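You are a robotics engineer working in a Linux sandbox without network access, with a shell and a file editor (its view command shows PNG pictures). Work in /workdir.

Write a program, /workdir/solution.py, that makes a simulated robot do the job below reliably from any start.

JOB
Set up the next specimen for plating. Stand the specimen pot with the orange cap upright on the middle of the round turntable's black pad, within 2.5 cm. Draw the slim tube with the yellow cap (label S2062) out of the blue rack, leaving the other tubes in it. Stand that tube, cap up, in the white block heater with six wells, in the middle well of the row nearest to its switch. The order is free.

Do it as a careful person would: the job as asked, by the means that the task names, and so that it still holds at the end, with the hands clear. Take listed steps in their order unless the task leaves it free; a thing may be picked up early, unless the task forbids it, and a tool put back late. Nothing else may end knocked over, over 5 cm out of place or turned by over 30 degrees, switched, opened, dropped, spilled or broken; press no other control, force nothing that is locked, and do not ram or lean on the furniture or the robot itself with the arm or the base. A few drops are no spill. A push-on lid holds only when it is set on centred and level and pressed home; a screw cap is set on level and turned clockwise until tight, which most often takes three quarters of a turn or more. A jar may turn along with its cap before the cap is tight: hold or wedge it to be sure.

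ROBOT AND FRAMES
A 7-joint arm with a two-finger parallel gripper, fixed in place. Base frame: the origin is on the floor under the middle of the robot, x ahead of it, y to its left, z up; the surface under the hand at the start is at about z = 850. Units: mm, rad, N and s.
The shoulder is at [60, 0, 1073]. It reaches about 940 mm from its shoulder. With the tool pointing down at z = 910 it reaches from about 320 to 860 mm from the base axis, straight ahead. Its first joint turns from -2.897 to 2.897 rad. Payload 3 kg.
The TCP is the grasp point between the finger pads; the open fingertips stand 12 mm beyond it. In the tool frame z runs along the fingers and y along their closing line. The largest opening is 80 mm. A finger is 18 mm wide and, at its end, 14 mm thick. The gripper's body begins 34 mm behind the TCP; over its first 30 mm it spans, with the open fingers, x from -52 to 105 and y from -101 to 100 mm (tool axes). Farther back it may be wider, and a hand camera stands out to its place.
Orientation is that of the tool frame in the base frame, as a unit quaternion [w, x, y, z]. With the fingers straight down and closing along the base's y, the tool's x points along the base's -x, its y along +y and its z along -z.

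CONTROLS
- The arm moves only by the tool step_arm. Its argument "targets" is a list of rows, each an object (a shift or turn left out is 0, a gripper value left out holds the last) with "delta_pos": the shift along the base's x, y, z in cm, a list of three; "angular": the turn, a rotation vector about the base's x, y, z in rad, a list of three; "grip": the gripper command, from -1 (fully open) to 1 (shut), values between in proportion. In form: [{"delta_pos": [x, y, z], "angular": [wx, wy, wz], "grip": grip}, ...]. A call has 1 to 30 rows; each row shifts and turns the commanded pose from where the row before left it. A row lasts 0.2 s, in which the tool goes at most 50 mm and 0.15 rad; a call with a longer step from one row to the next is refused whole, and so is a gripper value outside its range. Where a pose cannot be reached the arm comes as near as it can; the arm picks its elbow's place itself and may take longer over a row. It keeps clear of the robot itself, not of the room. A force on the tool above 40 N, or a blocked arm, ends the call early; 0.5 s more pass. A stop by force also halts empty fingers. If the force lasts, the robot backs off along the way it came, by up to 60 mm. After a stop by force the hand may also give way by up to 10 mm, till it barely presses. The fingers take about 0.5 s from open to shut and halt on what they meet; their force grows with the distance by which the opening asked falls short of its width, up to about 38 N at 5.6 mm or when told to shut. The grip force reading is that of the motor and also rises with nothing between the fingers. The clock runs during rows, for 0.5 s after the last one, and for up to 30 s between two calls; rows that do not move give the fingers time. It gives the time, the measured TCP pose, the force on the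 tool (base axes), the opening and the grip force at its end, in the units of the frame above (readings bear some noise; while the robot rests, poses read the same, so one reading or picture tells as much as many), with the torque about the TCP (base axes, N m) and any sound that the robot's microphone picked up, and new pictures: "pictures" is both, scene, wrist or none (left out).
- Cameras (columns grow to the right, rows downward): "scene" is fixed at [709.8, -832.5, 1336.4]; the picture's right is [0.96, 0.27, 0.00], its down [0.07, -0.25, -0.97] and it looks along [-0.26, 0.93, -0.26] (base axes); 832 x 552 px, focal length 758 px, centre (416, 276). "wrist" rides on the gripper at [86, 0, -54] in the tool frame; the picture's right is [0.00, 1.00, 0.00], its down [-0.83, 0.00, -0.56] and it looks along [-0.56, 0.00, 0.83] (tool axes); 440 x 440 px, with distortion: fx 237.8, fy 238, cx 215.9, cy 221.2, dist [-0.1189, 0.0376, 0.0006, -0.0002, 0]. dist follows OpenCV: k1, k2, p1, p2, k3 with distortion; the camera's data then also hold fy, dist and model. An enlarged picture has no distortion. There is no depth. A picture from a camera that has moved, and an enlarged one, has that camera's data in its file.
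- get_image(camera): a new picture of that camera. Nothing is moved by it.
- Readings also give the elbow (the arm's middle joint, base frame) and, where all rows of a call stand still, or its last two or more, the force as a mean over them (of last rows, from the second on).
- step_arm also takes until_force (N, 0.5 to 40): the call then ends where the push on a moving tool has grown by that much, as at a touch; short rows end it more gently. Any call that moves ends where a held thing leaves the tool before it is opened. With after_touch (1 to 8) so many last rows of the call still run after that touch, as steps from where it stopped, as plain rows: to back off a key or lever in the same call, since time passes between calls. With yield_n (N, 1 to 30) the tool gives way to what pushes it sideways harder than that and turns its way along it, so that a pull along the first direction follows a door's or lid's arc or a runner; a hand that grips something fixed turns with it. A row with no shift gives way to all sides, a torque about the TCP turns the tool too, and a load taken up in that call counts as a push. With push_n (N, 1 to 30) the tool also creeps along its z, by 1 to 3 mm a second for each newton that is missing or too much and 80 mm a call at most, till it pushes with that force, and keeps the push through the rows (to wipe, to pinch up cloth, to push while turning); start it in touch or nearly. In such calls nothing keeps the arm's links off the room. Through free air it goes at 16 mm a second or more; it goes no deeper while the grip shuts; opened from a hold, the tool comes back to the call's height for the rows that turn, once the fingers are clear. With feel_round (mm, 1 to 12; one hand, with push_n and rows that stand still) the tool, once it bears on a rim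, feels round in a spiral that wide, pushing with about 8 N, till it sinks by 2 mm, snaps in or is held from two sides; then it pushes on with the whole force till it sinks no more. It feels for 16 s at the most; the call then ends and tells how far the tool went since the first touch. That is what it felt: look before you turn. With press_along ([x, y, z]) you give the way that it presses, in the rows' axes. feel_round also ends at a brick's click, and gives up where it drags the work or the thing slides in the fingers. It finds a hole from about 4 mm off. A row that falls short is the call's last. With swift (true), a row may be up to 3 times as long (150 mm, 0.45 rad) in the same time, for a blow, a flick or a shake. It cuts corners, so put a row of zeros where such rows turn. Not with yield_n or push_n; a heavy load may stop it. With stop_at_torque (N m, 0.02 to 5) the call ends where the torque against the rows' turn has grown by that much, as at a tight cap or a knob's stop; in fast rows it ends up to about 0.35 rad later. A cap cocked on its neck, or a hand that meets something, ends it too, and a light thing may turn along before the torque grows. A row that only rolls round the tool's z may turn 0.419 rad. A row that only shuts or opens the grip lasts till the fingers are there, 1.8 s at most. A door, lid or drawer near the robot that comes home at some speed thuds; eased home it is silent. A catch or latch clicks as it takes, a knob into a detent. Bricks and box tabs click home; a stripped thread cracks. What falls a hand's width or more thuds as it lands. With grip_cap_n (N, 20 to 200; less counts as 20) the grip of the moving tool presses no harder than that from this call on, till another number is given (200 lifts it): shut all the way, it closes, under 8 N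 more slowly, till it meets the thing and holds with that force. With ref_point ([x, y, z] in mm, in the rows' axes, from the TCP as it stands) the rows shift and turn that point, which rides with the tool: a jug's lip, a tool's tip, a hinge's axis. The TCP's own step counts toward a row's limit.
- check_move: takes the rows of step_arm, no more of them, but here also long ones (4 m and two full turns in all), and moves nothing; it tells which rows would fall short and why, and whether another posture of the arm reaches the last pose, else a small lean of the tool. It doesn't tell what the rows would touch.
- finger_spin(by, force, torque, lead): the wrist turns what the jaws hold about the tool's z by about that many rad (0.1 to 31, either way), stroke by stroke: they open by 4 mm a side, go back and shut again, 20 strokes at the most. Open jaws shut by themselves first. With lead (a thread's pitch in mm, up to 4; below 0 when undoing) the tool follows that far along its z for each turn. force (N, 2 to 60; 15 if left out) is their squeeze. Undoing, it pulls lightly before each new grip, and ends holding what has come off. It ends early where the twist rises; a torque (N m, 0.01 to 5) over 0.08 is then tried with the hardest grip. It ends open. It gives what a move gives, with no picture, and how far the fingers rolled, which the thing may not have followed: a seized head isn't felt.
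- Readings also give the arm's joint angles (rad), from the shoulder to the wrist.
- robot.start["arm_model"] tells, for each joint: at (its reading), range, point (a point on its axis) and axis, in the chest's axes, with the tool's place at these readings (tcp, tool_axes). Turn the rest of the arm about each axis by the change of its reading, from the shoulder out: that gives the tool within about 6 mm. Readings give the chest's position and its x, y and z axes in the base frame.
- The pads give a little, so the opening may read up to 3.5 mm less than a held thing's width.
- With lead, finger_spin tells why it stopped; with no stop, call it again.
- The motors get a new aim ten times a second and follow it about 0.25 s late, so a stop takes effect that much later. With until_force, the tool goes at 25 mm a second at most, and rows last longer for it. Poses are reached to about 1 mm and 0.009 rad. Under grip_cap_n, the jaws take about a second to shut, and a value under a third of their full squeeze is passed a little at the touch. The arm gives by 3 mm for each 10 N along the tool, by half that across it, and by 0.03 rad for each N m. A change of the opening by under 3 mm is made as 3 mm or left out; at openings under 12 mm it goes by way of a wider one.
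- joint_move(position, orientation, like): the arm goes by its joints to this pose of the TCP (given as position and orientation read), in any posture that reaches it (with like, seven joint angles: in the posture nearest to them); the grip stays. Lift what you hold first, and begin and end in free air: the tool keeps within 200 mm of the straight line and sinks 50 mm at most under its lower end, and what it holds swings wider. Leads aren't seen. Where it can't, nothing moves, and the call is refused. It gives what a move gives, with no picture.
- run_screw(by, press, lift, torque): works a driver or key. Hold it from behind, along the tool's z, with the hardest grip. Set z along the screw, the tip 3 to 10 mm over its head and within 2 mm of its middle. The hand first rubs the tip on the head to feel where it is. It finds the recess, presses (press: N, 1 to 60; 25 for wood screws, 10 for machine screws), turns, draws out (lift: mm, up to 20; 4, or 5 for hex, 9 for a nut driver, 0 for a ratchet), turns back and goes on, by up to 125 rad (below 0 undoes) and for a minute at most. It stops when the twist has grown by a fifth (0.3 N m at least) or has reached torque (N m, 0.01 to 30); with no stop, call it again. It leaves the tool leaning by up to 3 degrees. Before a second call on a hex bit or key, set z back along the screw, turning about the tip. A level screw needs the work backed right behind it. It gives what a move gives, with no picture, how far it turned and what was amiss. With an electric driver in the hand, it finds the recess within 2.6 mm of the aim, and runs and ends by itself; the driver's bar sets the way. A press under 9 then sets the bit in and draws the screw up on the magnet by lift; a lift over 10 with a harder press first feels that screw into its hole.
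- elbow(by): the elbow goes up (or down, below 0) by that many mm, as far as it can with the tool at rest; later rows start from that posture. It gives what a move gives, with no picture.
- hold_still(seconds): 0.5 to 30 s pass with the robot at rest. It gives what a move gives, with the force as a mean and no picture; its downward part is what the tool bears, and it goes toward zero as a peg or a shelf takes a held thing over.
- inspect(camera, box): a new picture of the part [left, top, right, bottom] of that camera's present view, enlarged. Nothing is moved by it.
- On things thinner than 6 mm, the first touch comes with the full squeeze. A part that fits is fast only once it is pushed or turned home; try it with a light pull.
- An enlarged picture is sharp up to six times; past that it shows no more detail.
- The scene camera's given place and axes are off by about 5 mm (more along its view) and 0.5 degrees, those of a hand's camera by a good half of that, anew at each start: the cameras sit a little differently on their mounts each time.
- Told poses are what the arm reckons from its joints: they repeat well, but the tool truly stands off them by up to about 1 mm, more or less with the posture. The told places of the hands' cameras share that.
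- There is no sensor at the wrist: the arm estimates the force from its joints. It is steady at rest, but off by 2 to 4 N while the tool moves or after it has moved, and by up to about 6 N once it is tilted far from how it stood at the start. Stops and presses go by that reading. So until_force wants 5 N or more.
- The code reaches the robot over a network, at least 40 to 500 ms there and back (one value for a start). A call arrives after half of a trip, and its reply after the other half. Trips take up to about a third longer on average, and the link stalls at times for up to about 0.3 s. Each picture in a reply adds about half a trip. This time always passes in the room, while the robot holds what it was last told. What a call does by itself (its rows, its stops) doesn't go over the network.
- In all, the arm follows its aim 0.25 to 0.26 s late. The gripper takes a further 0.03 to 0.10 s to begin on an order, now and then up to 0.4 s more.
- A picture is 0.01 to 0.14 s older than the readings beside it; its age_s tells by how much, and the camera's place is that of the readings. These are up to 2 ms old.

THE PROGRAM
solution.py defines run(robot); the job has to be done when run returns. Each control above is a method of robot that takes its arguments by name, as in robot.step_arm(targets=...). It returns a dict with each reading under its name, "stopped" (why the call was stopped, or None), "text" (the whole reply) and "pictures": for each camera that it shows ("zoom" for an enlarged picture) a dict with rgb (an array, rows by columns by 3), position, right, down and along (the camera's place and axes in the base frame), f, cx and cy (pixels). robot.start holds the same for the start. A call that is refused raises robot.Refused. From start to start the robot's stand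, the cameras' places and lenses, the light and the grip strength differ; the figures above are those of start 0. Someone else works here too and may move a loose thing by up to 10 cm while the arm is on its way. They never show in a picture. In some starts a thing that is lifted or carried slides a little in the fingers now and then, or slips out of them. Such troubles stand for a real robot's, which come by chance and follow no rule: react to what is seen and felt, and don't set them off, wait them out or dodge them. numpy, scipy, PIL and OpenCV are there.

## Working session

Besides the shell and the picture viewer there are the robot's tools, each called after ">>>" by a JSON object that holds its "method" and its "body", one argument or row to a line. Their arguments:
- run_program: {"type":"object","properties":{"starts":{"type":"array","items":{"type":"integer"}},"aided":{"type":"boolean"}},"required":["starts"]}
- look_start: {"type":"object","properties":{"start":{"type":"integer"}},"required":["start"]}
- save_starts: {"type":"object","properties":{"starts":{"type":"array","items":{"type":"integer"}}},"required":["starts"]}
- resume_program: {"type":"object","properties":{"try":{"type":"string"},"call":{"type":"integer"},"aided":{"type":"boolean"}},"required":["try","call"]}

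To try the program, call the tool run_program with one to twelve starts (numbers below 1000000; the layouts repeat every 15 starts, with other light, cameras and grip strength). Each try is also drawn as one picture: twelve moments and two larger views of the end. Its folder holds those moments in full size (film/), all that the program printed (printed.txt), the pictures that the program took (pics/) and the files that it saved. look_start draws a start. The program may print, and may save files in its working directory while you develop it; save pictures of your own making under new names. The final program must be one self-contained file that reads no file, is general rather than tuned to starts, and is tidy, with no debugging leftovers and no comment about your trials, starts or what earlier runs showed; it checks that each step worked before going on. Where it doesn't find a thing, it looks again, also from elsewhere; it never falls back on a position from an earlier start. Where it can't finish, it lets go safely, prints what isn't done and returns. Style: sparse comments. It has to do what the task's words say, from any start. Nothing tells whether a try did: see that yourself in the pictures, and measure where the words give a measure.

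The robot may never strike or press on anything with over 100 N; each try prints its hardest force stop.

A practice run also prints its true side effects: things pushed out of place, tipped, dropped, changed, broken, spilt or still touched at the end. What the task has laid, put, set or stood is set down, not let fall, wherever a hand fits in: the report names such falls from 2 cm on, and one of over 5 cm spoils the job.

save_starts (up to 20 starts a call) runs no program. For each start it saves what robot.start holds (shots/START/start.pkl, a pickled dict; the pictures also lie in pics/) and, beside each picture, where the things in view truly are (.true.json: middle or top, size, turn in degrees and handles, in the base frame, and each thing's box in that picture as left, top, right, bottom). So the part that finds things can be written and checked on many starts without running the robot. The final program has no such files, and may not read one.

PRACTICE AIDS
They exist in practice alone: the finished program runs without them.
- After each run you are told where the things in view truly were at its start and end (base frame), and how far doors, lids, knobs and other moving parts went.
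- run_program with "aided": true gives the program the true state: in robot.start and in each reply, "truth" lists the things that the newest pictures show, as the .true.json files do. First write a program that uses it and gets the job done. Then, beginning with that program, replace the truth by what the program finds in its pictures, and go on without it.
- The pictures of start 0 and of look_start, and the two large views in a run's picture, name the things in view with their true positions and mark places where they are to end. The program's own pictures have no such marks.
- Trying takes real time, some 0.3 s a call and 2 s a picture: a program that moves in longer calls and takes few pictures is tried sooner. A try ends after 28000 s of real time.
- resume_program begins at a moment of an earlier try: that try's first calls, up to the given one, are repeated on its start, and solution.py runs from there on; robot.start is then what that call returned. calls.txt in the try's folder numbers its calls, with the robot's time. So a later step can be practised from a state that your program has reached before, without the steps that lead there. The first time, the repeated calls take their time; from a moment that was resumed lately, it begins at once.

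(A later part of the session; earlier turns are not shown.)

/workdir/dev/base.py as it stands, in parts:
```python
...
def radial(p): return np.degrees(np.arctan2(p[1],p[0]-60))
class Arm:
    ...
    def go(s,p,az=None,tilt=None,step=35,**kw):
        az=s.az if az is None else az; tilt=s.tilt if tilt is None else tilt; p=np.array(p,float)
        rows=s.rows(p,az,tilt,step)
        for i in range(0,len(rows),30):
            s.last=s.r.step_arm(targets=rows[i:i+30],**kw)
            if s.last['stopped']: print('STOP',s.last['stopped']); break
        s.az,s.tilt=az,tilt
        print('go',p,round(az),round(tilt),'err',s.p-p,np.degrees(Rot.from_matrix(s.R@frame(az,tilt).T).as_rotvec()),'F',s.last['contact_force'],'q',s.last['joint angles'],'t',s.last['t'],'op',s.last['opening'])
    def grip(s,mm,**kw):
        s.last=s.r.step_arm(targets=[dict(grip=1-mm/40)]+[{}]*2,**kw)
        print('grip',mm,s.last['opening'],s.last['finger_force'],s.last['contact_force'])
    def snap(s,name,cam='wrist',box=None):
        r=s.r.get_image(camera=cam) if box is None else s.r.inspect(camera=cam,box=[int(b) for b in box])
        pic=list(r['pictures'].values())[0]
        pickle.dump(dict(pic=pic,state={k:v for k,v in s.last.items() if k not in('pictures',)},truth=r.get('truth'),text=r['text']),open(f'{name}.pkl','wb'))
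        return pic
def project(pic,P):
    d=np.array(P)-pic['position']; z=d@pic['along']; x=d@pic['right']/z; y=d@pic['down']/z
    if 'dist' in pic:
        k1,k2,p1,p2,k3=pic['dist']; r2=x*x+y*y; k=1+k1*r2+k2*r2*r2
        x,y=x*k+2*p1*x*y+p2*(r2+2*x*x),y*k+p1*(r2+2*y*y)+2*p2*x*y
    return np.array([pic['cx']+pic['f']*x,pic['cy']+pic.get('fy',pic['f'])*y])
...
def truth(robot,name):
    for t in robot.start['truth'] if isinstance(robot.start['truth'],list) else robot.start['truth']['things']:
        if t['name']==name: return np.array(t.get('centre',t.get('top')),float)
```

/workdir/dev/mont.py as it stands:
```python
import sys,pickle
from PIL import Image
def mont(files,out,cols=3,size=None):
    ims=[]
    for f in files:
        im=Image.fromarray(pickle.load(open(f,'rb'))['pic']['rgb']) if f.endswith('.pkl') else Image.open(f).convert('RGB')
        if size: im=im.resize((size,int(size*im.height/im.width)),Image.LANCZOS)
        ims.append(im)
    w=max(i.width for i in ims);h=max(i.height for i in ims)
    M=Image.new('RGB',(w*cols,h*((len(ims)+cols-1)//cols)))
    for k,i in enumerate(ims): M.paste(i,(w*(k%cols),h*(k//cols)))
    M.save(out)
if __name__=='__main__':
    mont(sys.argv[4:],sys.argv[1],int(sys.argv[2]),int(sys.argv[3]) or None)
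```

View /workdir/v/a.png

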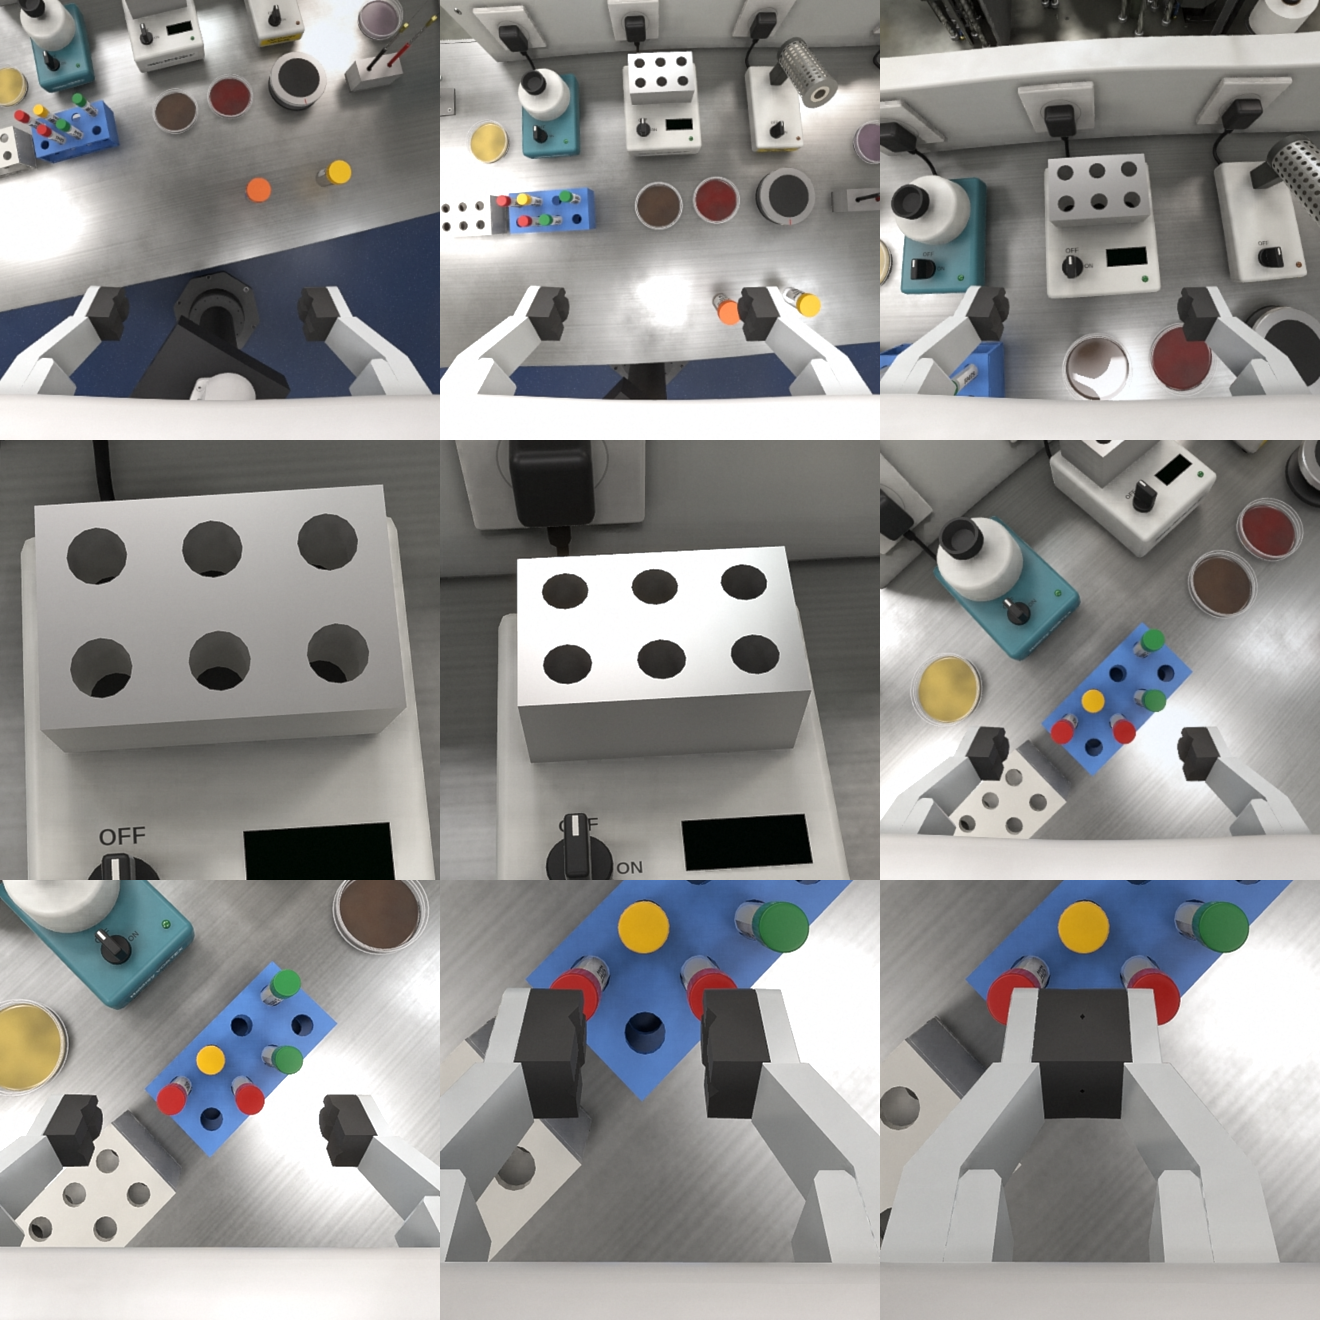

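View /workdir/v/b.png

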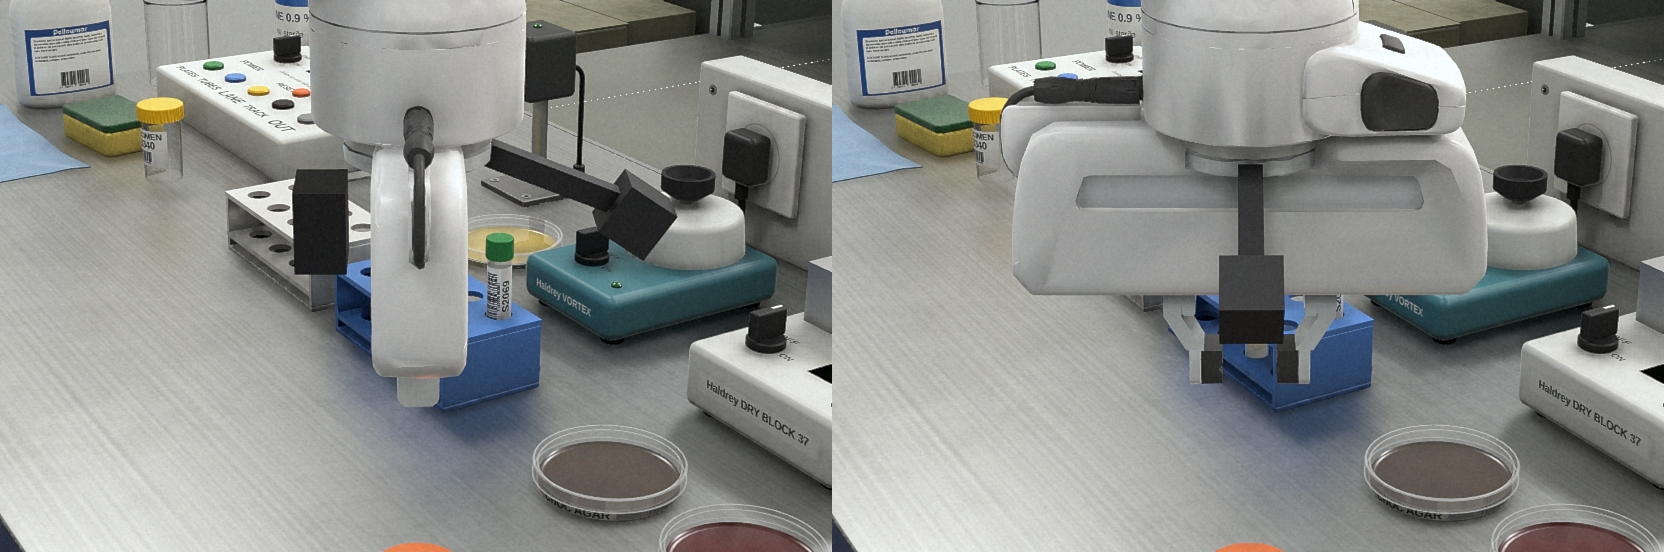

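```bash
cd /workdir; cat > dev/m1.py <<'EOF'
import sys; sys.path.insert(0,'dev')
from base import *
R='runs/002_start2/'
def L(n): return pickle.load(open(R+n+'.pkl','rb'))
def ray(p,u): return p['along']+p['right']*(u[0]-p['cx'])/p['f']+p['down']*(u[1]-p['cy'])/p['f']
def tri(ps,us):
    A=np.zeros((3,3));b=np.zeros(3)
    for p,u in zip(ps,us):
        d=ray(p,u);d/=np.linalg.norm(d);M=np.eye(3)-np.outer(d,d);A+=M;b+=M@p['position']
    return np.linalg.solve(A,b)
a,b=L('h0z')['pic'],L('h1z')['pic']
ua=[(97,115),(212,108),(327,101),(101,227),(219,220),(338,212),(35,66),(383,45),(41,290),(405,268),(121,437),(319,410)]
ub=[(125,150),(215,146),(304,141),(127,224),(221,219),(315,214),(77,119),(344,106),(78,267),(371,250),(138,412),(307,402)]
P=[tri([a,b],[x,y]) for x,y in zip(ua,ub)]
U=np.array([1,-1,0])/2**.5;V=np.array([1,1,0])/2**.5
for p in P: print(p,np.array([(p-P[4])@U,(p-P[4])@V]))
for n in ['f80','f24','f0','t0']:
    d=L(n);p=d['pic'];print(n,p['f'],p['cx'],p['cy'],p['position'],p['along'],p['rgb'].shape,d['state']['position'],d['state']['orientation'])
print(L('f0')['text'])
for t in L('s1')['truth']: print(t)
EOF
python3 dev/m1.py; cat runs/002_start2/pics/034_zoom.json; python3 dev/mont.py v/a.png 2 880 runs/002_start2/{f0,f80}.pkl
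```

```text
[734.76 644.15 942.15] [-35.35  35.53]
[760.03 619.08 941.71] [ 0.25 35.68]
[784.96 593.82 942.25] [35.74 35.44]
[709.56 619.32 941.29] [-35.61   0.17]
[734.63 594.02 941.53] [0. 0.]
[760.29 568.8  941.12] [35.98  0.31]
[733.81 669.8  942.04] [-54.16  53.  ]
[810.47 592.79 942.3 ] [54.5  52.76]
[683.62 619.64 941.09] [-54.18 -17.95]
[759.89 542.69 942.46] [ 54.16 -18.43]
[665.56 575.84 905.31] [-35.98 -61.7 ]
[716.75 531.96 893.7 ] [ 31.25 -56.53]
f80 296.7 214.1 130.1 [ 447.9  629.1 1146.6] [ 0.1   0.   -0.99] (440, 440, 3) [416.3, 629.6, 1049.1] [0.001, 0.94, 0.0, 0.341]
f24 530.8 209.7 -42.1 [ 447.9  629.2 1146.6] [ 0.1   0.   -0.99] (440, 440, 3) [416.2, 629.6, 1049.2] [0.001, 0.94, 0.0, 0.341]
f0 530.8 209.7 -42.1 [ 447.9  629.2 1146.6] [ 0.1   0.   -0.99] (440, 440, 3) [416.2, 629.6, 1049.2] [0.001, 0.94, 0.0, 0.341]
t0 237.8 215.9 221.2 [ 447.9  629.2 1146.6] [ 0.1   0.   -0.99] (440, 440, 3) [416.3, 629.6, 1049.1] [0.001, 0.94, 0.0, 0.341]
2.23 times; it has an f, cx and cy of its own
{'name': 'specimen pot', 'centre': [520.0, 237.0, 884.0], 'size': [36.0, 34.0, 68.0], 'yaw': 135.0, 'tilt': 0, 'foot_top_z': [850.0, 918.0]}
{'name': "turntable's pad", 'top': [764.0, 283.0, 882.0], 'size': [94.0, 94.0], 'yaw': 135.0}
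{'name': 'sample tube', 'centre': [435.0, 630.0, 903.0], 'size': [16.0, 16.0, 98.0], 'yaw': -32.0, 'tilt': 0, 'foot_top_z': [854.0, 952.0]}
{'name': "block heater's middle front well", 'top': [735.0, 594.0, 900.0], 'size': [19.0, 19.0], 'yaw': 135.0}
{'name': 'tube cap', 'centre': [486.0, 579.0, 948.0], 'size': [18.0, 18.0, 14.0], 'yaw': -21.0, 'tilt': 0, 'foot_top_z': [941.0, 955.0]}
{'name': 'tube cap', 'centre': [435.0, 579.0, 948.0], 'size': [18.0, 18.0, 14.0], 'yaw': -54.0, 'tilt': 0, 'foot_top_z': [941.0, 955.0]}
{'name': 'tube cap', 'centre': [409.0, 605.0, 948.0], 'size': [18.0, 18.0, 14.0], 'yaw': -65.0, 'tilt': 0, 'foot_top_z': [941.0, 955.0]}
{'name': 'tube cap', 'centre': [435.0, 630.0, 948.0], 'size': [18.0, 18.0, 14.0], 'yaw': -32.0, 'tilt': 0, 'foot_top_z': [941.0, 955.0]}
{'name': 'pot cap', 'centre': [520.0, 237.0, 915.0], 'size': [42.0, 42.0, 13.0], 'yaw': 135.0, 'tilt': 0, 'foot_top_z': [908.0, 921.0]}
{'name': 'sample tube', 'centre': [486.0, 579.0, 903.0], 'size': [16.0, 16.0, 98.0], 'yaw': -21.0, 'tilt': 0, 'foot_top_z': [854.0, 952.0]}
{'name': 'petri dish lid', 'centre': [580.0, 460.0, 861.0], 'size': [94.0, 94.0, 9.0], 'yaw': -20.0, 'tilt': 0, 'foot_top_z': [857.0, 866.0]}
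{'name': 'sample tube', 'centre': [435.0, 579.0, 903.0], 'size': [16.0, 16.0, 98.0], 'yaw': -54.0, 'tilt': 0, 'foot_top_z': [854.0, 952.0]}
{'name': 'block heater switch', 'centre': [662.0, 571.0, 911.0], 'handles': [[662.0, 571.0, 917.0]], 'moves': 'turns', 'axis': [0.0, 0.0, -1.0], 'pivot': [662.0, 571.0, 900.0], 'now': 0.0, 'shut_open': [0.0, 90.0]}
{'name': 'tube cap', 'centre': [409.0, 655.0, 948.0], 'size': [18.0, 18.0, 14.0], 'yaw': -43.0, 'tilt': 0, 'foot_top_z': [941.0, 955.0]}
{'name': 'chocolate agar dish', 'centre': [580.0, 460.0, 857.0], 'size': [87.0, 87.0, 14.0], 'yaw': -20.0, 'tilt': 0, 'foot_top_z': [850.0, 864.0]}
{'name': 'sample tube', 'centre': [409.0, 605.0, 903.0], 'size': [16.0, 16.0, 98.0], 'yaw': -65.0, 'tilt': 0, 'foot_top_z': [854.0, 952.0]}
{"position": [447.9, 629.2, 1146.6], "right": [-0.0006, -1.0, -0.0002], "down": [-0.995, 0.0006, -0.0999], "along": [0.0999, 0.0001, -0.995], "f": 530.8, "cx": 209.7, "cy": -42.1, "age_s": 0.05}
```

```bash
cd /workdir; cat > dev/e2.py <<'EOF'
def zbox(p,P,h):
    u=np.clip(project(p,P),h,440-h); return [u[0]-h,u[1]-h,u[0]+h,u[1]+h]
def show(a,tag,names):
    r=a.r.get_image(camera='wrist')
    for t in r['truth']:
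        if t['name'] in names and np.linalg.norm(np.array(t['centre'])[:2]-a.p[:2])<25: print('   ',tag,t['name'],np.array(t['centre'])-a.p,'tilt',t.get('tilt'))
def side(a,name,P,h=70):
    p=a.r.start['pictures']['scene']; u=project(p,P)
    if 20<u[0]<812 and 20<u[1]<532:
        u=np.clip(u,[1.5*h,h],[832-1.5*h,552-h]); a.snap(name,'scene',box=[u[0]-1.5*h,u[1]-h,u[0]+1.5*h,u[1]+h])
def run(robot):
    a=Arm(robot)
    pot=truth(robot,'specimen pot'); pad=truth(robot,"turntable's pad"); tube=truth(robot,'sample tube'); well=truth(robot,"block heater's middle front well")
    T=36
    a.go([430,120,1230],360+10,34); a.snap('s0')
    a.go([450,400,1230],360+40,34); a.snap('s1')
    az=360+radial(well); d=np.array([np.cos(np.radians(az)),np.sin(np.radians(az)),0])
    c=well-35*d; c[2]=1030
    a.go(c+[0,0,70],az,T); a.go(c); p=a.snap('h0'); a.snap('h0z',box=zbox(p,well+18*d+[0,0,42],100))
    a.go(c+[0,0,50])
    c=np.array([tube[0]-15,tube[1],1080]); a.go(c,360,T); p=a.snap('t0')
    tube=np.array([t for t in a.r.get_image(camera='wrist')['truth'] if t['name']=='sample tube'][0]['centre'])
    a.grip(0); a.snap('f0',box=[150,240,290,380]); a.grip(28)
    a.go([tube[0]+1,tube[1],985]); p=a.snap('t1'); a.snap('t1z',box=zbox(p,tube+[0,0,52],90))
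    a.go([tube[0]+1,tube[1],952],until_force=8); a.go([tube[0]+1,tube[1],952]); a.snap('t2z',box=[140,200,300,360]); side(a,'t2s',a.p,50)
    a.grip(0,grip_cap_n=200); a.snap('t3z',box=[140,200,300,360]); show(a,'gripped',['sample tube','tube cap'])
    a.go([tube[0]+1,tube[1],1015],step=15); a.snap('t4z',box=[140,200,300,360]);show(a,'lifted',['sample tube','tube cap'])
    a.go([tube[0]+1,tube[1],1085],step=25); a.snap('t5z',box=[140,200,300,360]); side(a,'t5s',a.p-[0,0,40],60)
    c=well+d; c[2]=1060
    a.go(c+[0,0,20],az,T); a.go(c); a.go(c); show(a,'over',['sample tube','tube cap']); p=a.snap('w0'); a.snap('w0z',box=[140,170,300,330]); side(a,'w0s',a.p-[0,0,70],50)
    c[2]=1046; a.go(c); a.go(c); a.snap('w1z',box=[140,170,300,330])
    c[2]=992; a.go(c,until_force=6,step=10); show(a,'in',['sample tube','tube cap']); a.snap('w2z',box=[140,170,300,330])
    a.grip(34); a.go(a.p+[0,0,60]); p=a.snap('w3'); a.snap('w3z',box=zbox(p,well+18*d+[0,0,42],100))
    a.go([500,350,1150],300,10); a.grip(80)
    az=180+radial(pot); d=np.array([np.cos(np.radians(az)),np.sin(np.radians(az)),0])
    c=pad.copy(); c[2]=1130; c[:2]*=0.85
    a.go(c,180+radial(pad),0); p=a.snap('d0'); a.snap('d0z',box=zbox(p,pad,70))
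    c=pot.copy(); c[2]=1050; a.go(c,az,0); a.snap('p0')
    pot=np.array([t for t in a.r.get_image(camera='wrist')['truth'] if t['name']=='specimen pot'][0]['centre'])
    c=pot.copy(); c[2]=960; a.go(c); a.snap('p1')
    c[2]=912; a.go(c,step=15); a.grip(0); a.snap('p2'); show(a,'pot',['specimen pot'])
    c[2]=975; a.go(c,step=20); a.snap('p3'); show(a,'pot',['specimen pot'])
    c=pad.copy(); c[2]=975; a.go(c,180+radial(pad)); a.snap('p4'); show(a,'pot',['specimen pot']); side(a,'p4s',a.p,120)
    c[2]=935; a.go(c,until_force=6,step=10); a.snap('p5'); show(a,'pot',['specimen pot'])
    a.grip(80); c[2]=1020; a.go(c); a.snap('p6'); a.go([c[0]-80,c[1],1130]); a.snap('p7')
EOF
cat dev/base.py dev/e2.py > solution.py
```

```text
(no output)
```

>>> {"method": "run_program", "body": {
  "starts": [1,2],
  "aided": true
}}

```text
start 1: the program ran to its end; ended at 73 s after 77 calls; force stops 0; side effects: none; picture: runs/003_start1/film.png
truly, at the start (base frame, mm): specimen pot middle [484.0, 272.0, 884.0], turned 135.0 degrees; turntable's pad top [728.0, 318.0, 882.0], turned 135.0 degrees; sample tube middle [400.0, 665.0, 903.0], turned -32.0 degrees; block heater's middle front well top [700.0, 629.0, 900.0], turned 135.0 degrees; pot cap middle [590.0, 166.0, 915.0], turned 135.0 degrees; pot cap middle [484.0, 272.0, 915.0], turned 135.0 degrees; specimen pot middle [590.0, 166.0, 884.0], turned 135.0 degrees; wire loop middle [820.0, 215.0, 960.0], turned 135.0 degrees; wire loop middle [851.0, 183.0, 960.0], turned 135.0 degrees
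truly, at the end (base frame, mm): specimen pot middle [727.0, 319.0, 916.0], turned 127.0 degrees; turntable's pad top [728.0, 318.0, 882.0], turned 135.0 degrees; sample tube middle [699.0, 630.0, 949.0], turned 13.0 degrees; block heater's middle front well top [700.0, 629.0, 900.0], turned 135.0 degrees; pot cap middle [727.0, 319.0, 947.0], turned 127.0 degrees; turntable disc middle [728.0, 318.0, 877.0], turned to 0.2 degrees (shut 0.0, open 360.0); pot cap middle [590.0, 166.0, 915.0], turned 135.0 degrees; wire loop middle [820.0, 215.0, 960.0], turned 135.0 degrees; plate turntable middle [728.0, 318.0, 860.0], turned -45.0 degrees; petri dish lid middle [629.0, 417.0, 861.0], turned -45.0 degrees; blood agar dish middle [629.0, 417.0, 857.0], turned -45.0 degrees; specimen pot middle [590.0, 166.0, 884.0], turned 135.0 degrees; steriliser switch middle [803.0, 421.0, 897.0], turned to 0.0 degrees (shut 0.0, open 90.0); wire loop middle [851.0, 183.0, 960.0], turned 135.0 degrees; petri dish lid middle [544.0, 495.0, 861.0], turned -20.0 degrees; loop stand middle [831.0, 194.0, 872.0], turned -45.0 degrees
truly, parts that move: block heater switch turns from 0 (shut) to 90 (open) degrees: 0 at the start, 0 to 0 on the way, 0 at the end; mixer cup slides from 0 (shut) to 4 (open) mm: -0 at the start, -0 to -0 on the way, -0 at the end; steriliser switch turns from 0 (shut) to 90 (open) degrees: 0 at the start, 0 to 0 on the way, 0 at the end; vortex mixer switch turns from 0 (shut) to 90 (open) degrees: 0 at the start, 0 to 0 on the way, 0 at the end; turntable disc turns from 0 (shut) to 360 (open) degrees: 0 at the start, 0 to 0.2 on the way, 0.2 at the end
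on the row's line, as far along as the tool got
go [700.71 629.7  992.  ] 405 36 err [-0.31  0.7   5.8 ] [-0.06  0.24 -0.12] F [-0.6, 0.7, 0.9] q [0.915, 1.079, -0.284, 0.822, 0.342, 0.648, -3.267] t 41.9 op 17.6
    in sample tube [ -1.4  -0.4 -48.8] tilt 0
    in tube cap [-1.4 -1.4 -3.8] tilt 0
grip 34 33.6 0.0 [-0.4, 0.8, 0.1]
go [ 700.4  630.4 1057.8] 405 36 err [ 0.6 -0.8 -1.2] [0.07 0.14 0.04] F [0.3, 0.7, -0.2] q [0.899, 1.04, -0.281, 0.738, 0.307, 0.761, -3.239] t 44.7 op 33.6
go [ 500.  350. 1150.] 300 10 err [-0.7  1.6  0.8] [-0.12  0.14  0.11] F [-0.4, 1.6, 0.0] q [1.768, 0.047, -1.056, 1.833, -0.134, 1.325, -1.349] t 48.6 op 33.6
grip 80 80.0 0.1 [0.1, 1.5, -0.6]
go [ 618.8  270.3 1130. ] 205 0 err [ 0.4  0.4 -0.7] [0.06 0.25 0.2 ] F [-1.9, 0.6, 0.0] q [1.475, 0.463, -1.244, 1.644, 0.449, 1.365, -0.281] t 53.2 op 80.0
go [ 484.  272. 1050.] 213 0 err [ 0.6 -0.4  0.7] [ 0.21 -0.3   0.06] F [0.1, 0.7, -0.5] q [2.393, 0.368, -1.899, 2.238, 0.401, 1.059, -0.302] t 55.2 op 80.0
go [484. 272. 960.] 213 0 err [-0.2 -0.5 -0.8] [-0.5   0.09 -0.52] F [-0.8, 1.7, 0.8] q [2.023, 0.25, -1.459, 2.34, 0.337, 0.806, -0.234] t 56.8 op 80.0
go [484. 272. 912.] 213 0 err [-0.3  0.9  0. ] [ 0.03 -0.11 -0.05] F [0.0, 0.9, 0.3] q [1.773, 0.335, -1.185, 2.358, 0.485, 0.712, -0.342] t 58.4 op 80.0
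grip 0 40.0 42.9 [0.2, 1.0, 0.0]
    pot specimen pot [  0.2   0.1 -28.2] tilt 0
go [484. 272. 975.] 213 0 err [-0.3 -0.8 -0.1] [0.16 0.28 0.2 ] F [-0.9, 0.0, -2.8] q [2.136, 0.194, -1.58, 2.334, 0.272, 0.831, -0.204] t 61.4 op 40.0
    pot specimen pot [ -0.7   0.8 -27.9] tilt 0
go [728. 318. 975.] 205 0 err [-0.3  1.2  1.3] [ 0.05 -0.22  0.2 ] F [-0.3, 1.3, -0.2] q [0.99, 0.885, -0.848, 1.255, 0.649, 1.272, -0.298] t 64.7 op 40.0
    pot specimen pot [  0.3  -0.2 -28.3] tilt 0
STOP stopped in row 5: the force on the tool changed by as much as was asked; the commanded pose now lies on the row's line, as far along as the tool got
go [728. 318. 935.] 205 0 err [-0.9  0.2  9.4] [ 0.06  0.25 -0.27] F [-0.7, 1.1, 0.7] q [0.997, 0.927, -0.85, 1.279, 0.693, 1.236, -0.312] t 67.4 op 40.0
    pot specimen pot [ -0.1   0.8 -28.4] tilt 0
grip 80 80.0 0.0 [-0.4, 1.3, 0.1]
go [ 728.  318. 1020.] 205 0 err [-0.2  0.3  0.4] [-0.06 -0.25  0.2 ] F [-0.6, 1.6, -1.6] q [0.979, 0.848, -0.866, 1.196, 0.621, 1.356, -0.279] t 71.0 op 80.0
go [ 648.  318. 1130.] 205 0 err [ 0.1 -0.9  0.3] [-0.09 -0.14 -0.39] F [-0.2, 0.3, -0.7] q [1.248, 0.553, -1.016, 1.417, 0.466, 1.424, -0.202] t 72.6 op 80.0

start 2: the program ran to its end; ended at 95 s after 77 calls; force stops 0; side effects: none; picture: runs/003_start2/film.png
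truly, at the start (base frame, mm): specimen pot middle [520.0, 237.0, 884.0], turned 135.0 degrees; turntable's pad top [764.0, 283.0, 882.0], turned 135.0 degrees; sample tube middle [435.0, 630.0, 903.0], turned -32.0 degrees; block heater's middle front well top [735.0, 594.0, 900.0], turned 135.0 degrees; pot cap middle [520.0, 237.0, 915.0], turned 135.0 degrees; tube cap middle [435.0, 579.0, 948.0], turned -54.0 degrees; tube cap middle [409.0, 605.0, 948.0], turned -65.0 degrees; tube cap middle [486.0, 579.0, 948.0], turned -21.0 degrees; sample tube middle [435.0, 579.0, 903.0], turned -54.0 degrees; sample tube middle [409.0, 605.0, 903.0], turned -65.0 degrees; tube cap middle [435.0, 630.0, 948.0], turned -32.0 degrees
truly, at the end (base frame, mm): specimen pot middle [763.0, 282.0, 916.0], turned 129.0 degrees; turntable's pad top [764.0, 283.0, 882.0], turned 135.0 degrees; sample tube middle [734.0, 594.0, 949.0], turned 9.0 degrees; block heater's middle front well top [735.0, 594.0, 900.0], turned 135.0 degrees; pot cap middle [763.0, 282.0, 947.0], turned 129.0 degrees; turntable disc middle [764.0, 283.0, 877.0], turned to -0.5 degrees (shut 0.0, open 360.0); pot cap middle [626.0, 131.0, 915.0], turned 135.0 degrees; wire loop middle [855.0, 179.0, 960.0], turned 135.0 degrees; plate turntable middle [764.0, 283.0, 860.0], turned -45.0 degrees; petri dish lid middle [665.0, 382.0, 861.0], turned -45.0 degrees; blood agar dish middle [665.0, 382.0, 857.0], turned -45.0 degrees; steriliser switch middle [838.0, 385.0, 897.0], turned to 0.0 degrees (shut 0.0, open 90.0); specimen pot middle [626.0, 131.0, 884.0], turned 135.0 degrees; wire loop middle [886.0, 148.0, 960.0], turned 135.0 degrees; petri dish lid middle [580.0, 460.0, 861.0], turned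 -20.0 degrees; loop stand middle [866.0, 159.0, 872.0], turned -45.0 degrees
truly, parts that move: block heater switch turns from 0 (shut) to 90 (open) degrees: 0 at the start, 0 to 0 on the way, 0 at the end; mixer cup slides from 0 (shut) to 4 (open) mm: -0 at the start, -0 to -0 on the way, -0 at the end; steriliser switch turns from 0 (shut) to 90 (open) degrees: 0 at the start, 0 to 0 on the way, 0 at the end; vortex mixer switch turns from 0 (shut) to 90 (open) degrees: 0 at the start, 0 to 0 on the way, 0 at the end; turntable disc turns from 0 (shut) to 360 (open) degrees: 0 at the start, -0.5 to 0 on the way, -0.5 at the end
row's line, as far along as the tool got
go [735.75 594.66 992.  ] 401 36 err [0.25 0.04 6.2 ] [0.37 0.   0.04] F [-2.2, 2.0, 1.6] q [0.885, 1.094, -0.344, 0.806, 0.417, 0.654, -3.295] t 52.7 op 17.7
    in sample tube [ -1.   -0.7 -49.2] tilt 1
    in tube cap [-1.  -1.7 -4.2] tilt 1
grip 34 33.8 0.1 [-2.0, 2.0, 0.7]
go [ 736.   594.7 1058.2] 401 36 err [ 0.1 -0.3 -0.5] [-0.47  0.47  0.07] F [-1.3, 2.5, 0.4] q [0.853, 1.089, -0.346, 0.653, 0.37, 0.817, -3.248] t 56.7 op 33.8
go [ 500.  350. 1150.] 300 10 err [ 0.4 -0.4  1. ] [ 0.02 -0.36 -0.26] F [1.0, 0.7, 1.2] q [1.932, 0.056, -1.229, 1.838, -0.127, 1.314, -1.353] t 61.7 op 33.8
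grip 80 80.0 0.0 [-0.2, 1.3, 1.2]
go [ 649.4   240.55 1130.  ] 202 0 err [-0.6   0.25  0.  ] [-0.13  0.09 -0.22] F [-0.1, 1.1, 0.6] q [1.382, 0.578, -1.29, 1.567, 0.559, 1.424, -0.328] t 67.2 op 80.0
go [ 520.  237. 1050.] 207 0 err [-0.2 -0.9 -0.3] [ 0.41 -0.25  0.04] F [-0.1, 0.3, 1.0] q [2.121, 0.487, -1.765, 2.183, 0.543, 1.117, -0.401] t 70.2 op 80.0
go [520. 237. 960.] 207 0 err [-0.1  0.8  0.9] [-0.44  0.36  0.15] F [0.4, -0.1, 0.3] q [1.885, 0.475, -1.449, 2.264, 0.602, 0.92, -0.426] t 72.7 op 80.0
go [520. 237. 912.] 207 0 err [ 0.4  0.1 -0.6] [ 0.25 -0.06  0.15] F [-0.4, 0.9, 1.1] q [1.738, 0.518, -1.267, 2.29, 0.712, 0.815, -0.496] t 75.0 op 80.0
grip 0 40.9 22.2 [-0.3, 0.7, 1.1]
    pot specimen pot [ -0.4   0.1 -27.6] tilt 0
go [520. 237. 975.] 207 0 err [ 0.  -0.2 -0.4] [-0.14  0.08  0.04] F [-0.7, -0.3, -0.4] q [1.932, 0.464, -1.506, 2.26, 0.583, 0.942, -0.415] t 79.6 op 40.9
    pot specimen pot [  0.   -0.8 -27.6] tilt 1
go [764. 283. 975.] 202 0 err [-0.1  0.4 -0.5] [ 0.04 -0.23 -0.11] F [-0.7, -0.4, 0.2] q [0.901, 0.997, -0.923, 1.107, 0.756, 1.356, -0.298] t 83.3 op 40.9
    pot specimen pot [  0.1  -0.4 -27.5] tilt 0
STOP stopped in row 4: the force on the tool changed by as much as was asked; the commanded pose now lies on the row's line, as far along as the tool got
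go [764. 283. 935.] 202 0 err [-0.7 -0.3  9.2] [ 0.02 -0.11 -0.11] F [-0.6, 0.6, 1.3] q [0.902, 1.018, -0.899, 1.143, 0.761, 1.302, -0.309] t 87.4 op 40.9
    pot specimen pot [ -0.3  -0.7 -28.2] tilt 0
grip 80 79.7 0.0 [-0.5, 0.8, 0.9]
go [ 764.  283. 1020.] 202 0 err [ 0.   0.2 -0.5] [-0.18  0.32  0.  ] F [0.5, 0.4, -0.1] q [0.855, 0.956, -0.901, 1.016, 0.7, 1.447, -0.264] t 91.6 op 79.7
go [ 684.  283. 1130.] 202 0 err [-0.2 -0.1 -0.3] [ 0.27 -0.18  0.25] F [0.2, 0.4, 0.0] q [1.152, 0.649, -1.065, 1.321, 0.564, 1.478, -0.251] t 93.8 op 79.7
```

```bash
cd /workdir; for s in 1 2; do cut -c1-170 runs/003_start$s/printed.txt | sed -n 3,32p; echo; done; R=runs/003_start1; python3 dev/mont.py v/a.png 4 400 $R/{t1z,t2z,t3z,t4z,t5z,w0z,w1z,w2z,t2s,t5s,w0s,p4s}.pkl
```

```text
go [ 675.04  604.47 1100.  ] 405 36 err [-0.24  0.03  0.8 ] [ 0.19  0.22 -0.07] F [-1.2, 1.4, 0.0] q [0.983, 0.787, -0.33, 1.086, 0.333, 0.679, -3.286] t 11.6 op 80.0
go [ 675.04  604.47 1030.  ] 405 36 err [-0.24 -0.37 -1.1 ] [ 0.06 -0.34 -0.18] F [-0.9, 0.6, 0.9] q [0.997, 0.838, -0.323, 1.187, 0.379, 0.527, -3.332] t 13.6 op 80.0
go [ 675.04  604.47 1080.  ] 405 36 err [ 0.86  0.33 -0.5 ] [0.06 0.25 0.29] F [0.1, 0.7, 0.0] q [0.977, 0.803, -0.318, 1.11, 0.346, 0.642, -3.309] t 14.9 op 80.0
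go [ 385.  665. 1080.] 360 36 err [-0.5 -0.2  1. ] [-0.11 -0.25 -0.04] F [-0.8, 1.6, 0.0] q [1.953, 0.721, -0.981, 1.485, 0.002, 0.937, -1.955] t 17.5 op 80.0
grip 0 0.0 33.1 [-1.1, 1.9, -0.1]
grip 28 28.0 0.1 [-1.1, 1.9, 0.0]
go [401. 665. 985.] 360 36 err [ 0.1 -0.6  0.1] [-0.11 -0.25 -0.04] F [-1.4, 0.8, 0.4] q [1.888, 0.833, -0.909, 1.553, 0.04, 0.766, -1.918] t 22.6 op 28.0
go [401. 665. 952.] 360 36 err [ 0.1  0.6 -0.1] [-0.11 -0.11 -0.04] F [-1.0, 0.2, 0.5] q [1.866, 0.873, -0.874, 1.56, 0.044, 0.719, -1.895] t 24.7 op 28.0
go [401. 665. 952.] 360 36 err [0.1 0.6 0.2] [0.   0.47 0.  ] F [-1.4, 0.2, 0.6] q [1.861, 0.869, -0.869, 1.56, 0.047, 0.723, -1.901] t 25.6 op 28.0
grip 0 17.6 42.6 [-1.6, 0.1, 0.7]
    gripped sample tube [ -2.1   0.3 -48.7] tilt 0
    gripped tube cap [-2.1  0.3 -3.7] tilt 0
go [ 401.  665. 1015.] 360 36 err [-0.1  0.   0.1] [-0.14 -0.11  0.07] F [-0.6, -0.9, -0.8] q [1.892, 0.791, -0.918, 1.531, 0.019, 0.819, -1.93] t 29.1 op 17.6
    lifted sample tube [ -1.9   0.  -49.1] tilt 1
    lifted tube cap [-1.9  0.  -4.1] tilt 1
go [ 401.  665. 1085.] 360 36 err [-0.3  0.4  0.6] [ 0.44 -0.22  0.14] F [-1.0, -0.3, 0.1] q [1.906, 0.723, -0.958, 1.456, -0.002, 0.934, -1.969] t 30.6 op 17.6
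go [ 700.71  629.7  1080.  ] 405 36 err [-0.11  0.6  -0.9 ] [-0.2  -0.09 -0.07] F [-0.3, 0.4, -0.9] q [0.902, 1.07, -0.333, 0.634, 0.34, 0.843, -3.232] t 34.1 op 17.6
go [ 700.71  629.7  1060.  ] 405 36 err [ 0.69 -0.9   0.6 ] [-0.23 -0.1   0.03] F [-1.5, 0.9, 0.0] q [0.915, 1.047, -0.325, 0.724, 0.344, 0.777, -3.25] t 35.7 op 17.6
go [ 700.71  629.7  1060.  ] 405 36 err [-0.11 -0.1   0.3 ] [ 0.42  0.32 -0.1 ] F [-0.8, 0.5, -0.3] q [0.911, 1.044, -0.318, 0.728, 0.351, 0.773, -3.252] t 36.5 op 17.6
    over sample tube [ -1.6  -0.6 -48.3] tilt 1
    over tube cap [-1.6 -1.6 -3.3] tilt 1
go [ 700.71  629.7  1046.  ] 405 36 err [-0.01 -0.3   0.8 ] [-0.15 -0.19 -0.08] F [-0.8, 0.1, 0.9] q [0.92, 1.044, -0.318, 0.764, 0.344, 0.738, -3.255] t 37.9 op 17.6
go [ 700.71  629.7  1046.  ] 405 36 err [ 0.09  0.1  -0.8 ] [-0.15 -0.19 -0.08] F [-1.1, 0.3, 0.6] q [0.918, 1.051, -0.318, 0.757, 0.344, 0.74, -3.255] t 38.7 op 17.6
STOP stopped in row 6: the force on the tool changed by as much as was asked; the commanded pose now lies on the row's line, as far along as the tool got
go [700.71 629.7  992.  ] 405 36 err [-0.31  0.7   5.8 ] [-0.06  0.24 -0.12] F [-0.6, 0.7, 0.9] q [0.915, 1.079, -0.284, 0.822, 0.342, 0.648, -3.267] t 41.9 op 17.6
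    in sample tube [ -1.4  -0.4 -48.8] tilt 0
    in tube cap [-1.4 -1.4 -3.8] tilt 0
grip 34 33.6 0.0 [-0.4, 0.8, 0.1]
go [ 700.4  630.4 1057.8] 405 36 err [ 0.6 -0.8 -1.2] [0.07 0.14 0.04] F [0.3, 0.7, -0.2] q [0.899, 1.04, -0.281, 0.738, 0.307, 0.761, -3.239] t 44.7 op 33.6
go [ 500.  350. 1150.] 300 10 err [-0.7  1.6  0.8] [-0.12  0.14  0.11] F [-0.4, 1.6, 0.0] q [1.768, 0.047, -1.056, 1.833, -0.134, 1.325, -1.349] t 48.6 op 33.6

go [ 708.73  570.88 1100.  ] 401 36 err [-0.53 -0.58  1.3 ] [-0.02  0.52 -0.14] F [-2.2, 2.0, 0.0] q [0.977, 0.815, -0.426, 1.058, 0.429, 0.716, -3.323] t 12.3 op 80.0
go [ 708.73  570.88 1030.  ] 401 36 err [-0.63  0.32 -0.3 ] [ 0.36 -0.39  0.11] F [-1.8, 2.2, 0.9] q [0.991, 0.864, -0.407, 1.164, 0.487, 0.55, -3.382] t 13.8 op 80.0
go [ 708.73  570.88 1080.  ] 401 36 err [ 0.57 -0.68 -1.1 ] [-0.44  0.09  0.04] F [-1.3, 2.4, -0.5] q [0.981, 0.827, -0.419, 1.093, 0.433, 0.667, -3.339] t 16.1 op 80.0
go [ 420.  630. 1080.] 360 36 err [ 0.6 -0.1 -0.1] [ 0.26 -0.25  0.32] F [-1.6, 1.6, -0.9] q [2.005, 0.717, -1.1, 1.607, 0.086, 0.843, -2.059] t 18.9 op 80.0
grip 0 0.0 17.0 [-1.7, 1.6, -0.9]
grip 28 27.9 0.0 [-1.6, 1.6, -0.8]
go [436. 630. 985.] 360 36 err [0.1 0.5 0.4] [ 0.18  0.25 -0.18] F [-2.8, 0.8, 0.4] q [1.918, 0.834, -0.998, 1.653, 0.15, 0.693, -2.039] t 25.7 op 27.9
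go [436. 630. 952.] 360 36 err [-0.7  0.2  0.1] [-0.26 -0.25 -0.32] F [-1.8, 0.5, 0.7] q [1.911, 0.89, -0.981, 1.665, 0.175, 0.644, -2.025] t 29.0 op 27.9
go [436. 630. 952.] 360 36 err [ 0.6 -0.2  0.5] [0.18 0.25 0.18] F [-1.7, 1.6, 1.5] q [1.902, 0.88, -0.97, 1.67, 0.178, 0.634, -2.037] t 30.1 op 27.9
grip 0 17.7 22.5 [-1.9, 2.0, 1.1]
    gripped sample tube [ -1.4   0.3 -49.4] tilt 0
    gripped tube cap [-1.4 -0.7 -4.4] tilt 1
go [ 436.  630. 1015.] 360 36 err [-0.1 -0.2 -0.5] [-0.22 -0.25  0.29] F [-2.0, 1.0, -0.4] q [1.941, 0.805, -1.035, 1.641, 0.138, 0.733, -2.061] t 35.8 op 17.7
    lifted sample tube [ -0.9   0.2 -49.5] tilt 0
    lifted tube cap [-1.9 -0.8 -4.5] tilt 0
go [ 436.  630. 1085.] 360 36 err [ 0.2 -0.1 -0.1] [ 0.18 -0.11 -0.18] F [-2.2, 1.6, -1.3] q [1.963, 0.735, -1.093, 1.566, 0.108, 0.859, -2.086] t 38.3 op 17.7
go [ 735.75  594.66 1080.  ] 401 36 err [-0.25  0.04 -0.3 ] [-0.24  0.16  0.11] F [-1.2, 2.4, 0.9] q [0.85, 1.115, -0.391, 0.555, 0.408, 0.887, -3.239] t 42.4 op 17.7
go [ 735.75  594.66 1060.  ] 401 36 err [-0.05  0.54  0.8 ] [-0.09 -0.13 -0.03] F [-2.2, 1.3, -0.8] q [0.874, 1.084, -0.387, 0.667, 0.412, 0.806, -3.262] t 43.5 op 17.7
go [ 735.75  594.66 1060.  ] 401 36 err [-0.05  0.54 -0.2 ] [ 0.33 -0.01  0.14] F [-0.9, 1.2, 0.6] q [0.876, 1.075, -0.382, 0.686, 0.419, 0.792, -3.267] t 44.6 op 17.7
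    over sample tube [ -1.7  -0.2 -48.8] tilt 1
    over tube cap [-1.7 -1.2 -3.8] tilt 1
go [ 735.75  594.66 1046.  ] 401 36 err [ 0.15 -0.26  1.3 ] [-0.15 -0.07  0.12] F [-2.6, 0.5, -0.3] q [0.883, 1.073, -0.38, 0.723, 0.415, 0.763, -3.274] t 47.8 op 17.7
go [ 735.75  594.66 1046.  ] 401 36 err [ 0.15 -0.26 -0.6 ] [-0.17 -0.12 -0.54] F [-2.1, 1.2, -0.2] q [0.885, 1.077, -0.386, 0.723, 0.412, 0.761, -3.26] t 48.9 op 17.7
STOP stopped in row 6: the force on the tool changed by as much as was asked; the commanded pose now lies on the row's line, as far along as the tool got
go [735.75 594.66 992.  ] 401 36 err [0.25 0.04 6.2 ] [0.37 0.   0.04] F [-2.2, 2.0, 1.6] q [0.885, 1.094, -0.344, 0.806, 0.417, 0.654, -3.295] t 52.7 op 17.7
    in sample tube [ -1.   -0.7 -49.2] tilt 1
    in tube cap [-1.  -1.7 -4.2] tilt 1
grip 34 33.8 0.1 [-2.0, 2.0, 0.7]
go [ 736.   594.7 1058.2] 401 36 err [ 0.1 -0.3 -0.5] [-0.47  0.47  0.07] F [-1.3, 2.5, 0.4] q [0.853, 1.089, -0.346, 0.653, 0.37, 0.817, -3.248] t 56.7 op 33.8
go [ 500.  350. 1150.] 300 10 err [ 0.4 -0.4  1. ] [ 0.02 -0.36 -0.26] F [1.0, 0.7, 1.2] q [1.932, 0.056, -1.229, 1.838, -0.127, 1.314, -1.353] t 61.7 op 33.8
```

View /workdir/v/a.png

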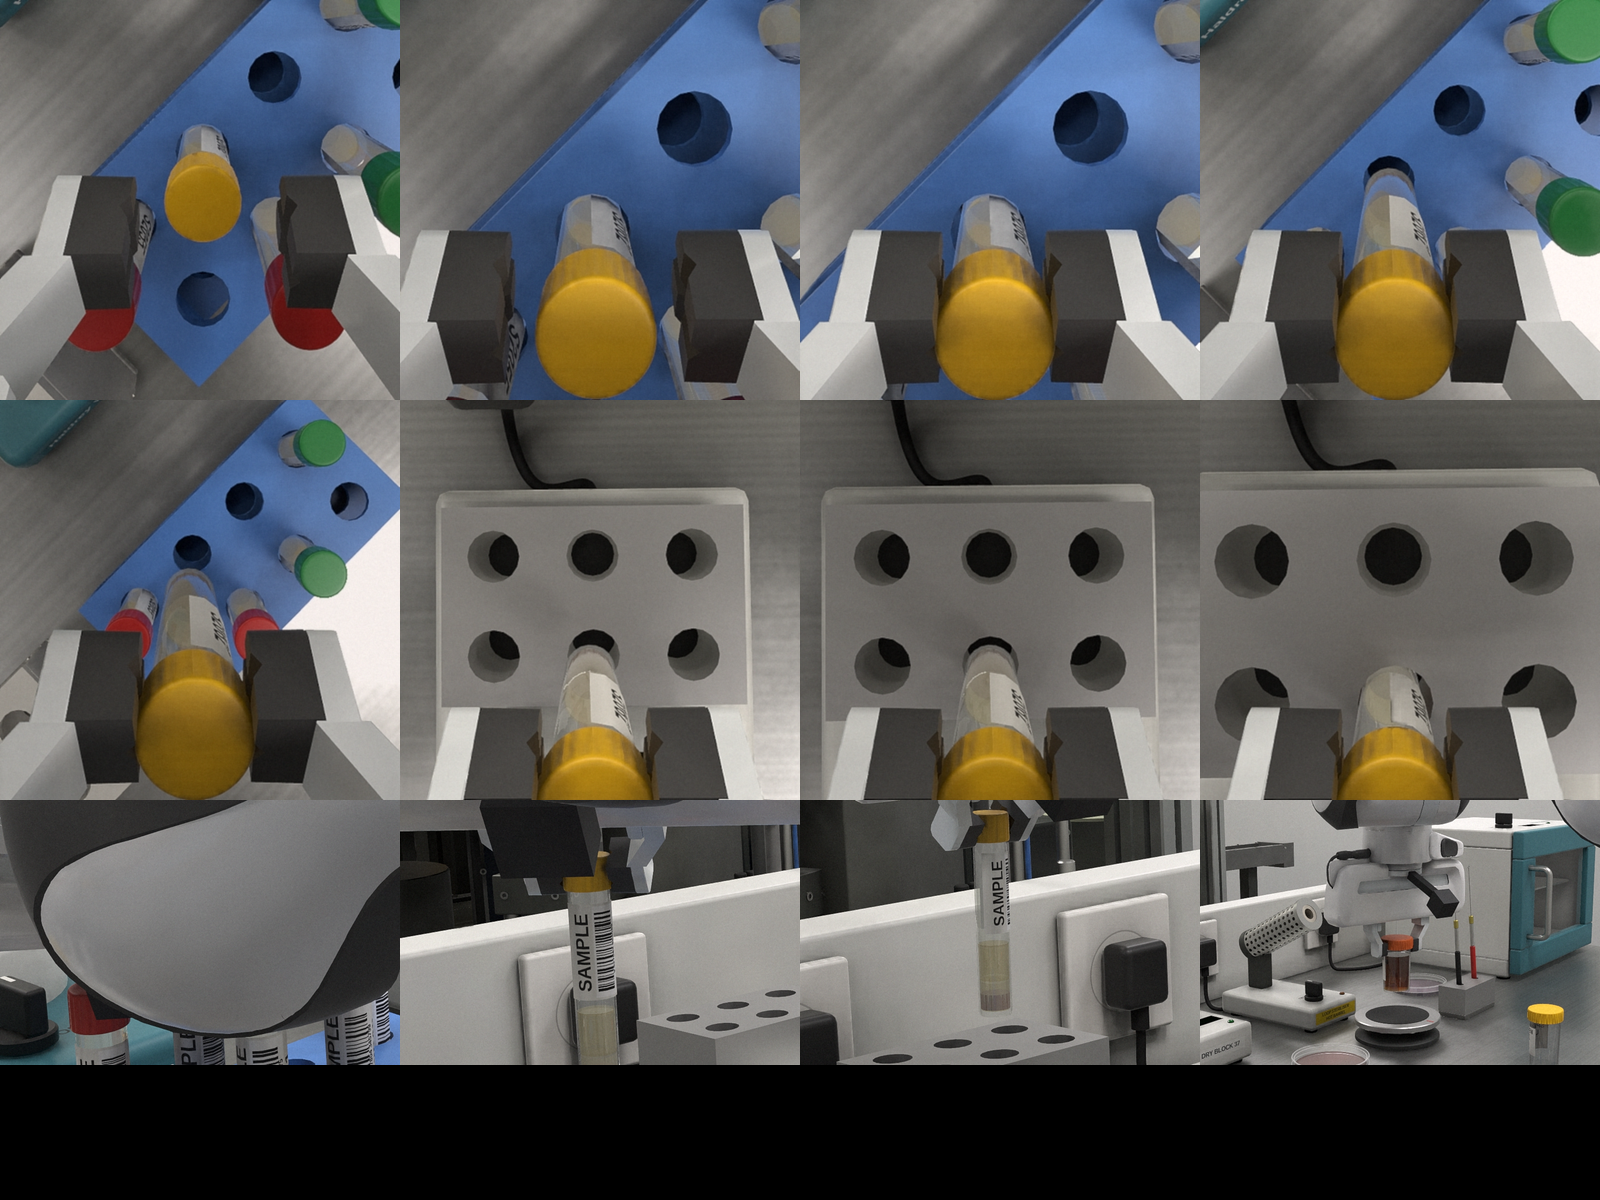

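```bash
cd /workdir; cat > dev/e3.py <<'EOF'
def run(robot):
    a=Arm(robot)
    a.go([400,300,1150],400,36); a.go([640,560,1060])
    def st(tag,r):
        p=robot.get_image(camera='wrist')['pictures']['wrist']
        Rc=np.column_stack([p['right'],p['down'],p['along']])
        if not hasattr(st,'R'): st.R=Rc; st.p=np.array(r['position']); st.c=p['position']
        print(tag,r['t'],np.array(r['position'])-st.p,'cam',p['position']-st.c,np.degrees(Rot.from_matrix(Rc@st.R.T).as_rotvec()),r['contact_force'])
    st('0',a.last)
    for i in range(2): st('hold',robot.hold_still(seconds=1))
    for i in range(2): st('zero',robot.step_arm(targets=[{}]))
    for d in ([.05,0,0],[.05,0,0],[-.05,0,0],[-.05,0,0],[0,.1,0],[0,-.1,0],[0,0,-.5],[0,0,-.5],[0,0,1],[0,0,0]):
        st(str(d),robot.step_arm(targets=[dict(delta_pos=d)]))
    for d in ([0,0,-.5],[0,0,-.5],[0,0,1]):
        st(str(d)+'+0',robot.step_arm(targets=[dict(delta_pos=d),{},{},{}]))
    for d in ([0,0,-.5],[0,0,-.5],[0,0,1]):
        st(str(d)+'uf',robot.step_arm(targets=[dict(delta_pos=d)],until_force=6))
    for d in ([3,0,0],[-3,0,0],[0,3,0],[0,-3,0]):
        st(str(d),robot.step_arm(targets=[dict(delta_pos=d)])); st('hold',robot.hold_still(seconds=1))
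EOF
cat dev/base.py dev/e3.py > solution.py
```

```text
(no output)
```

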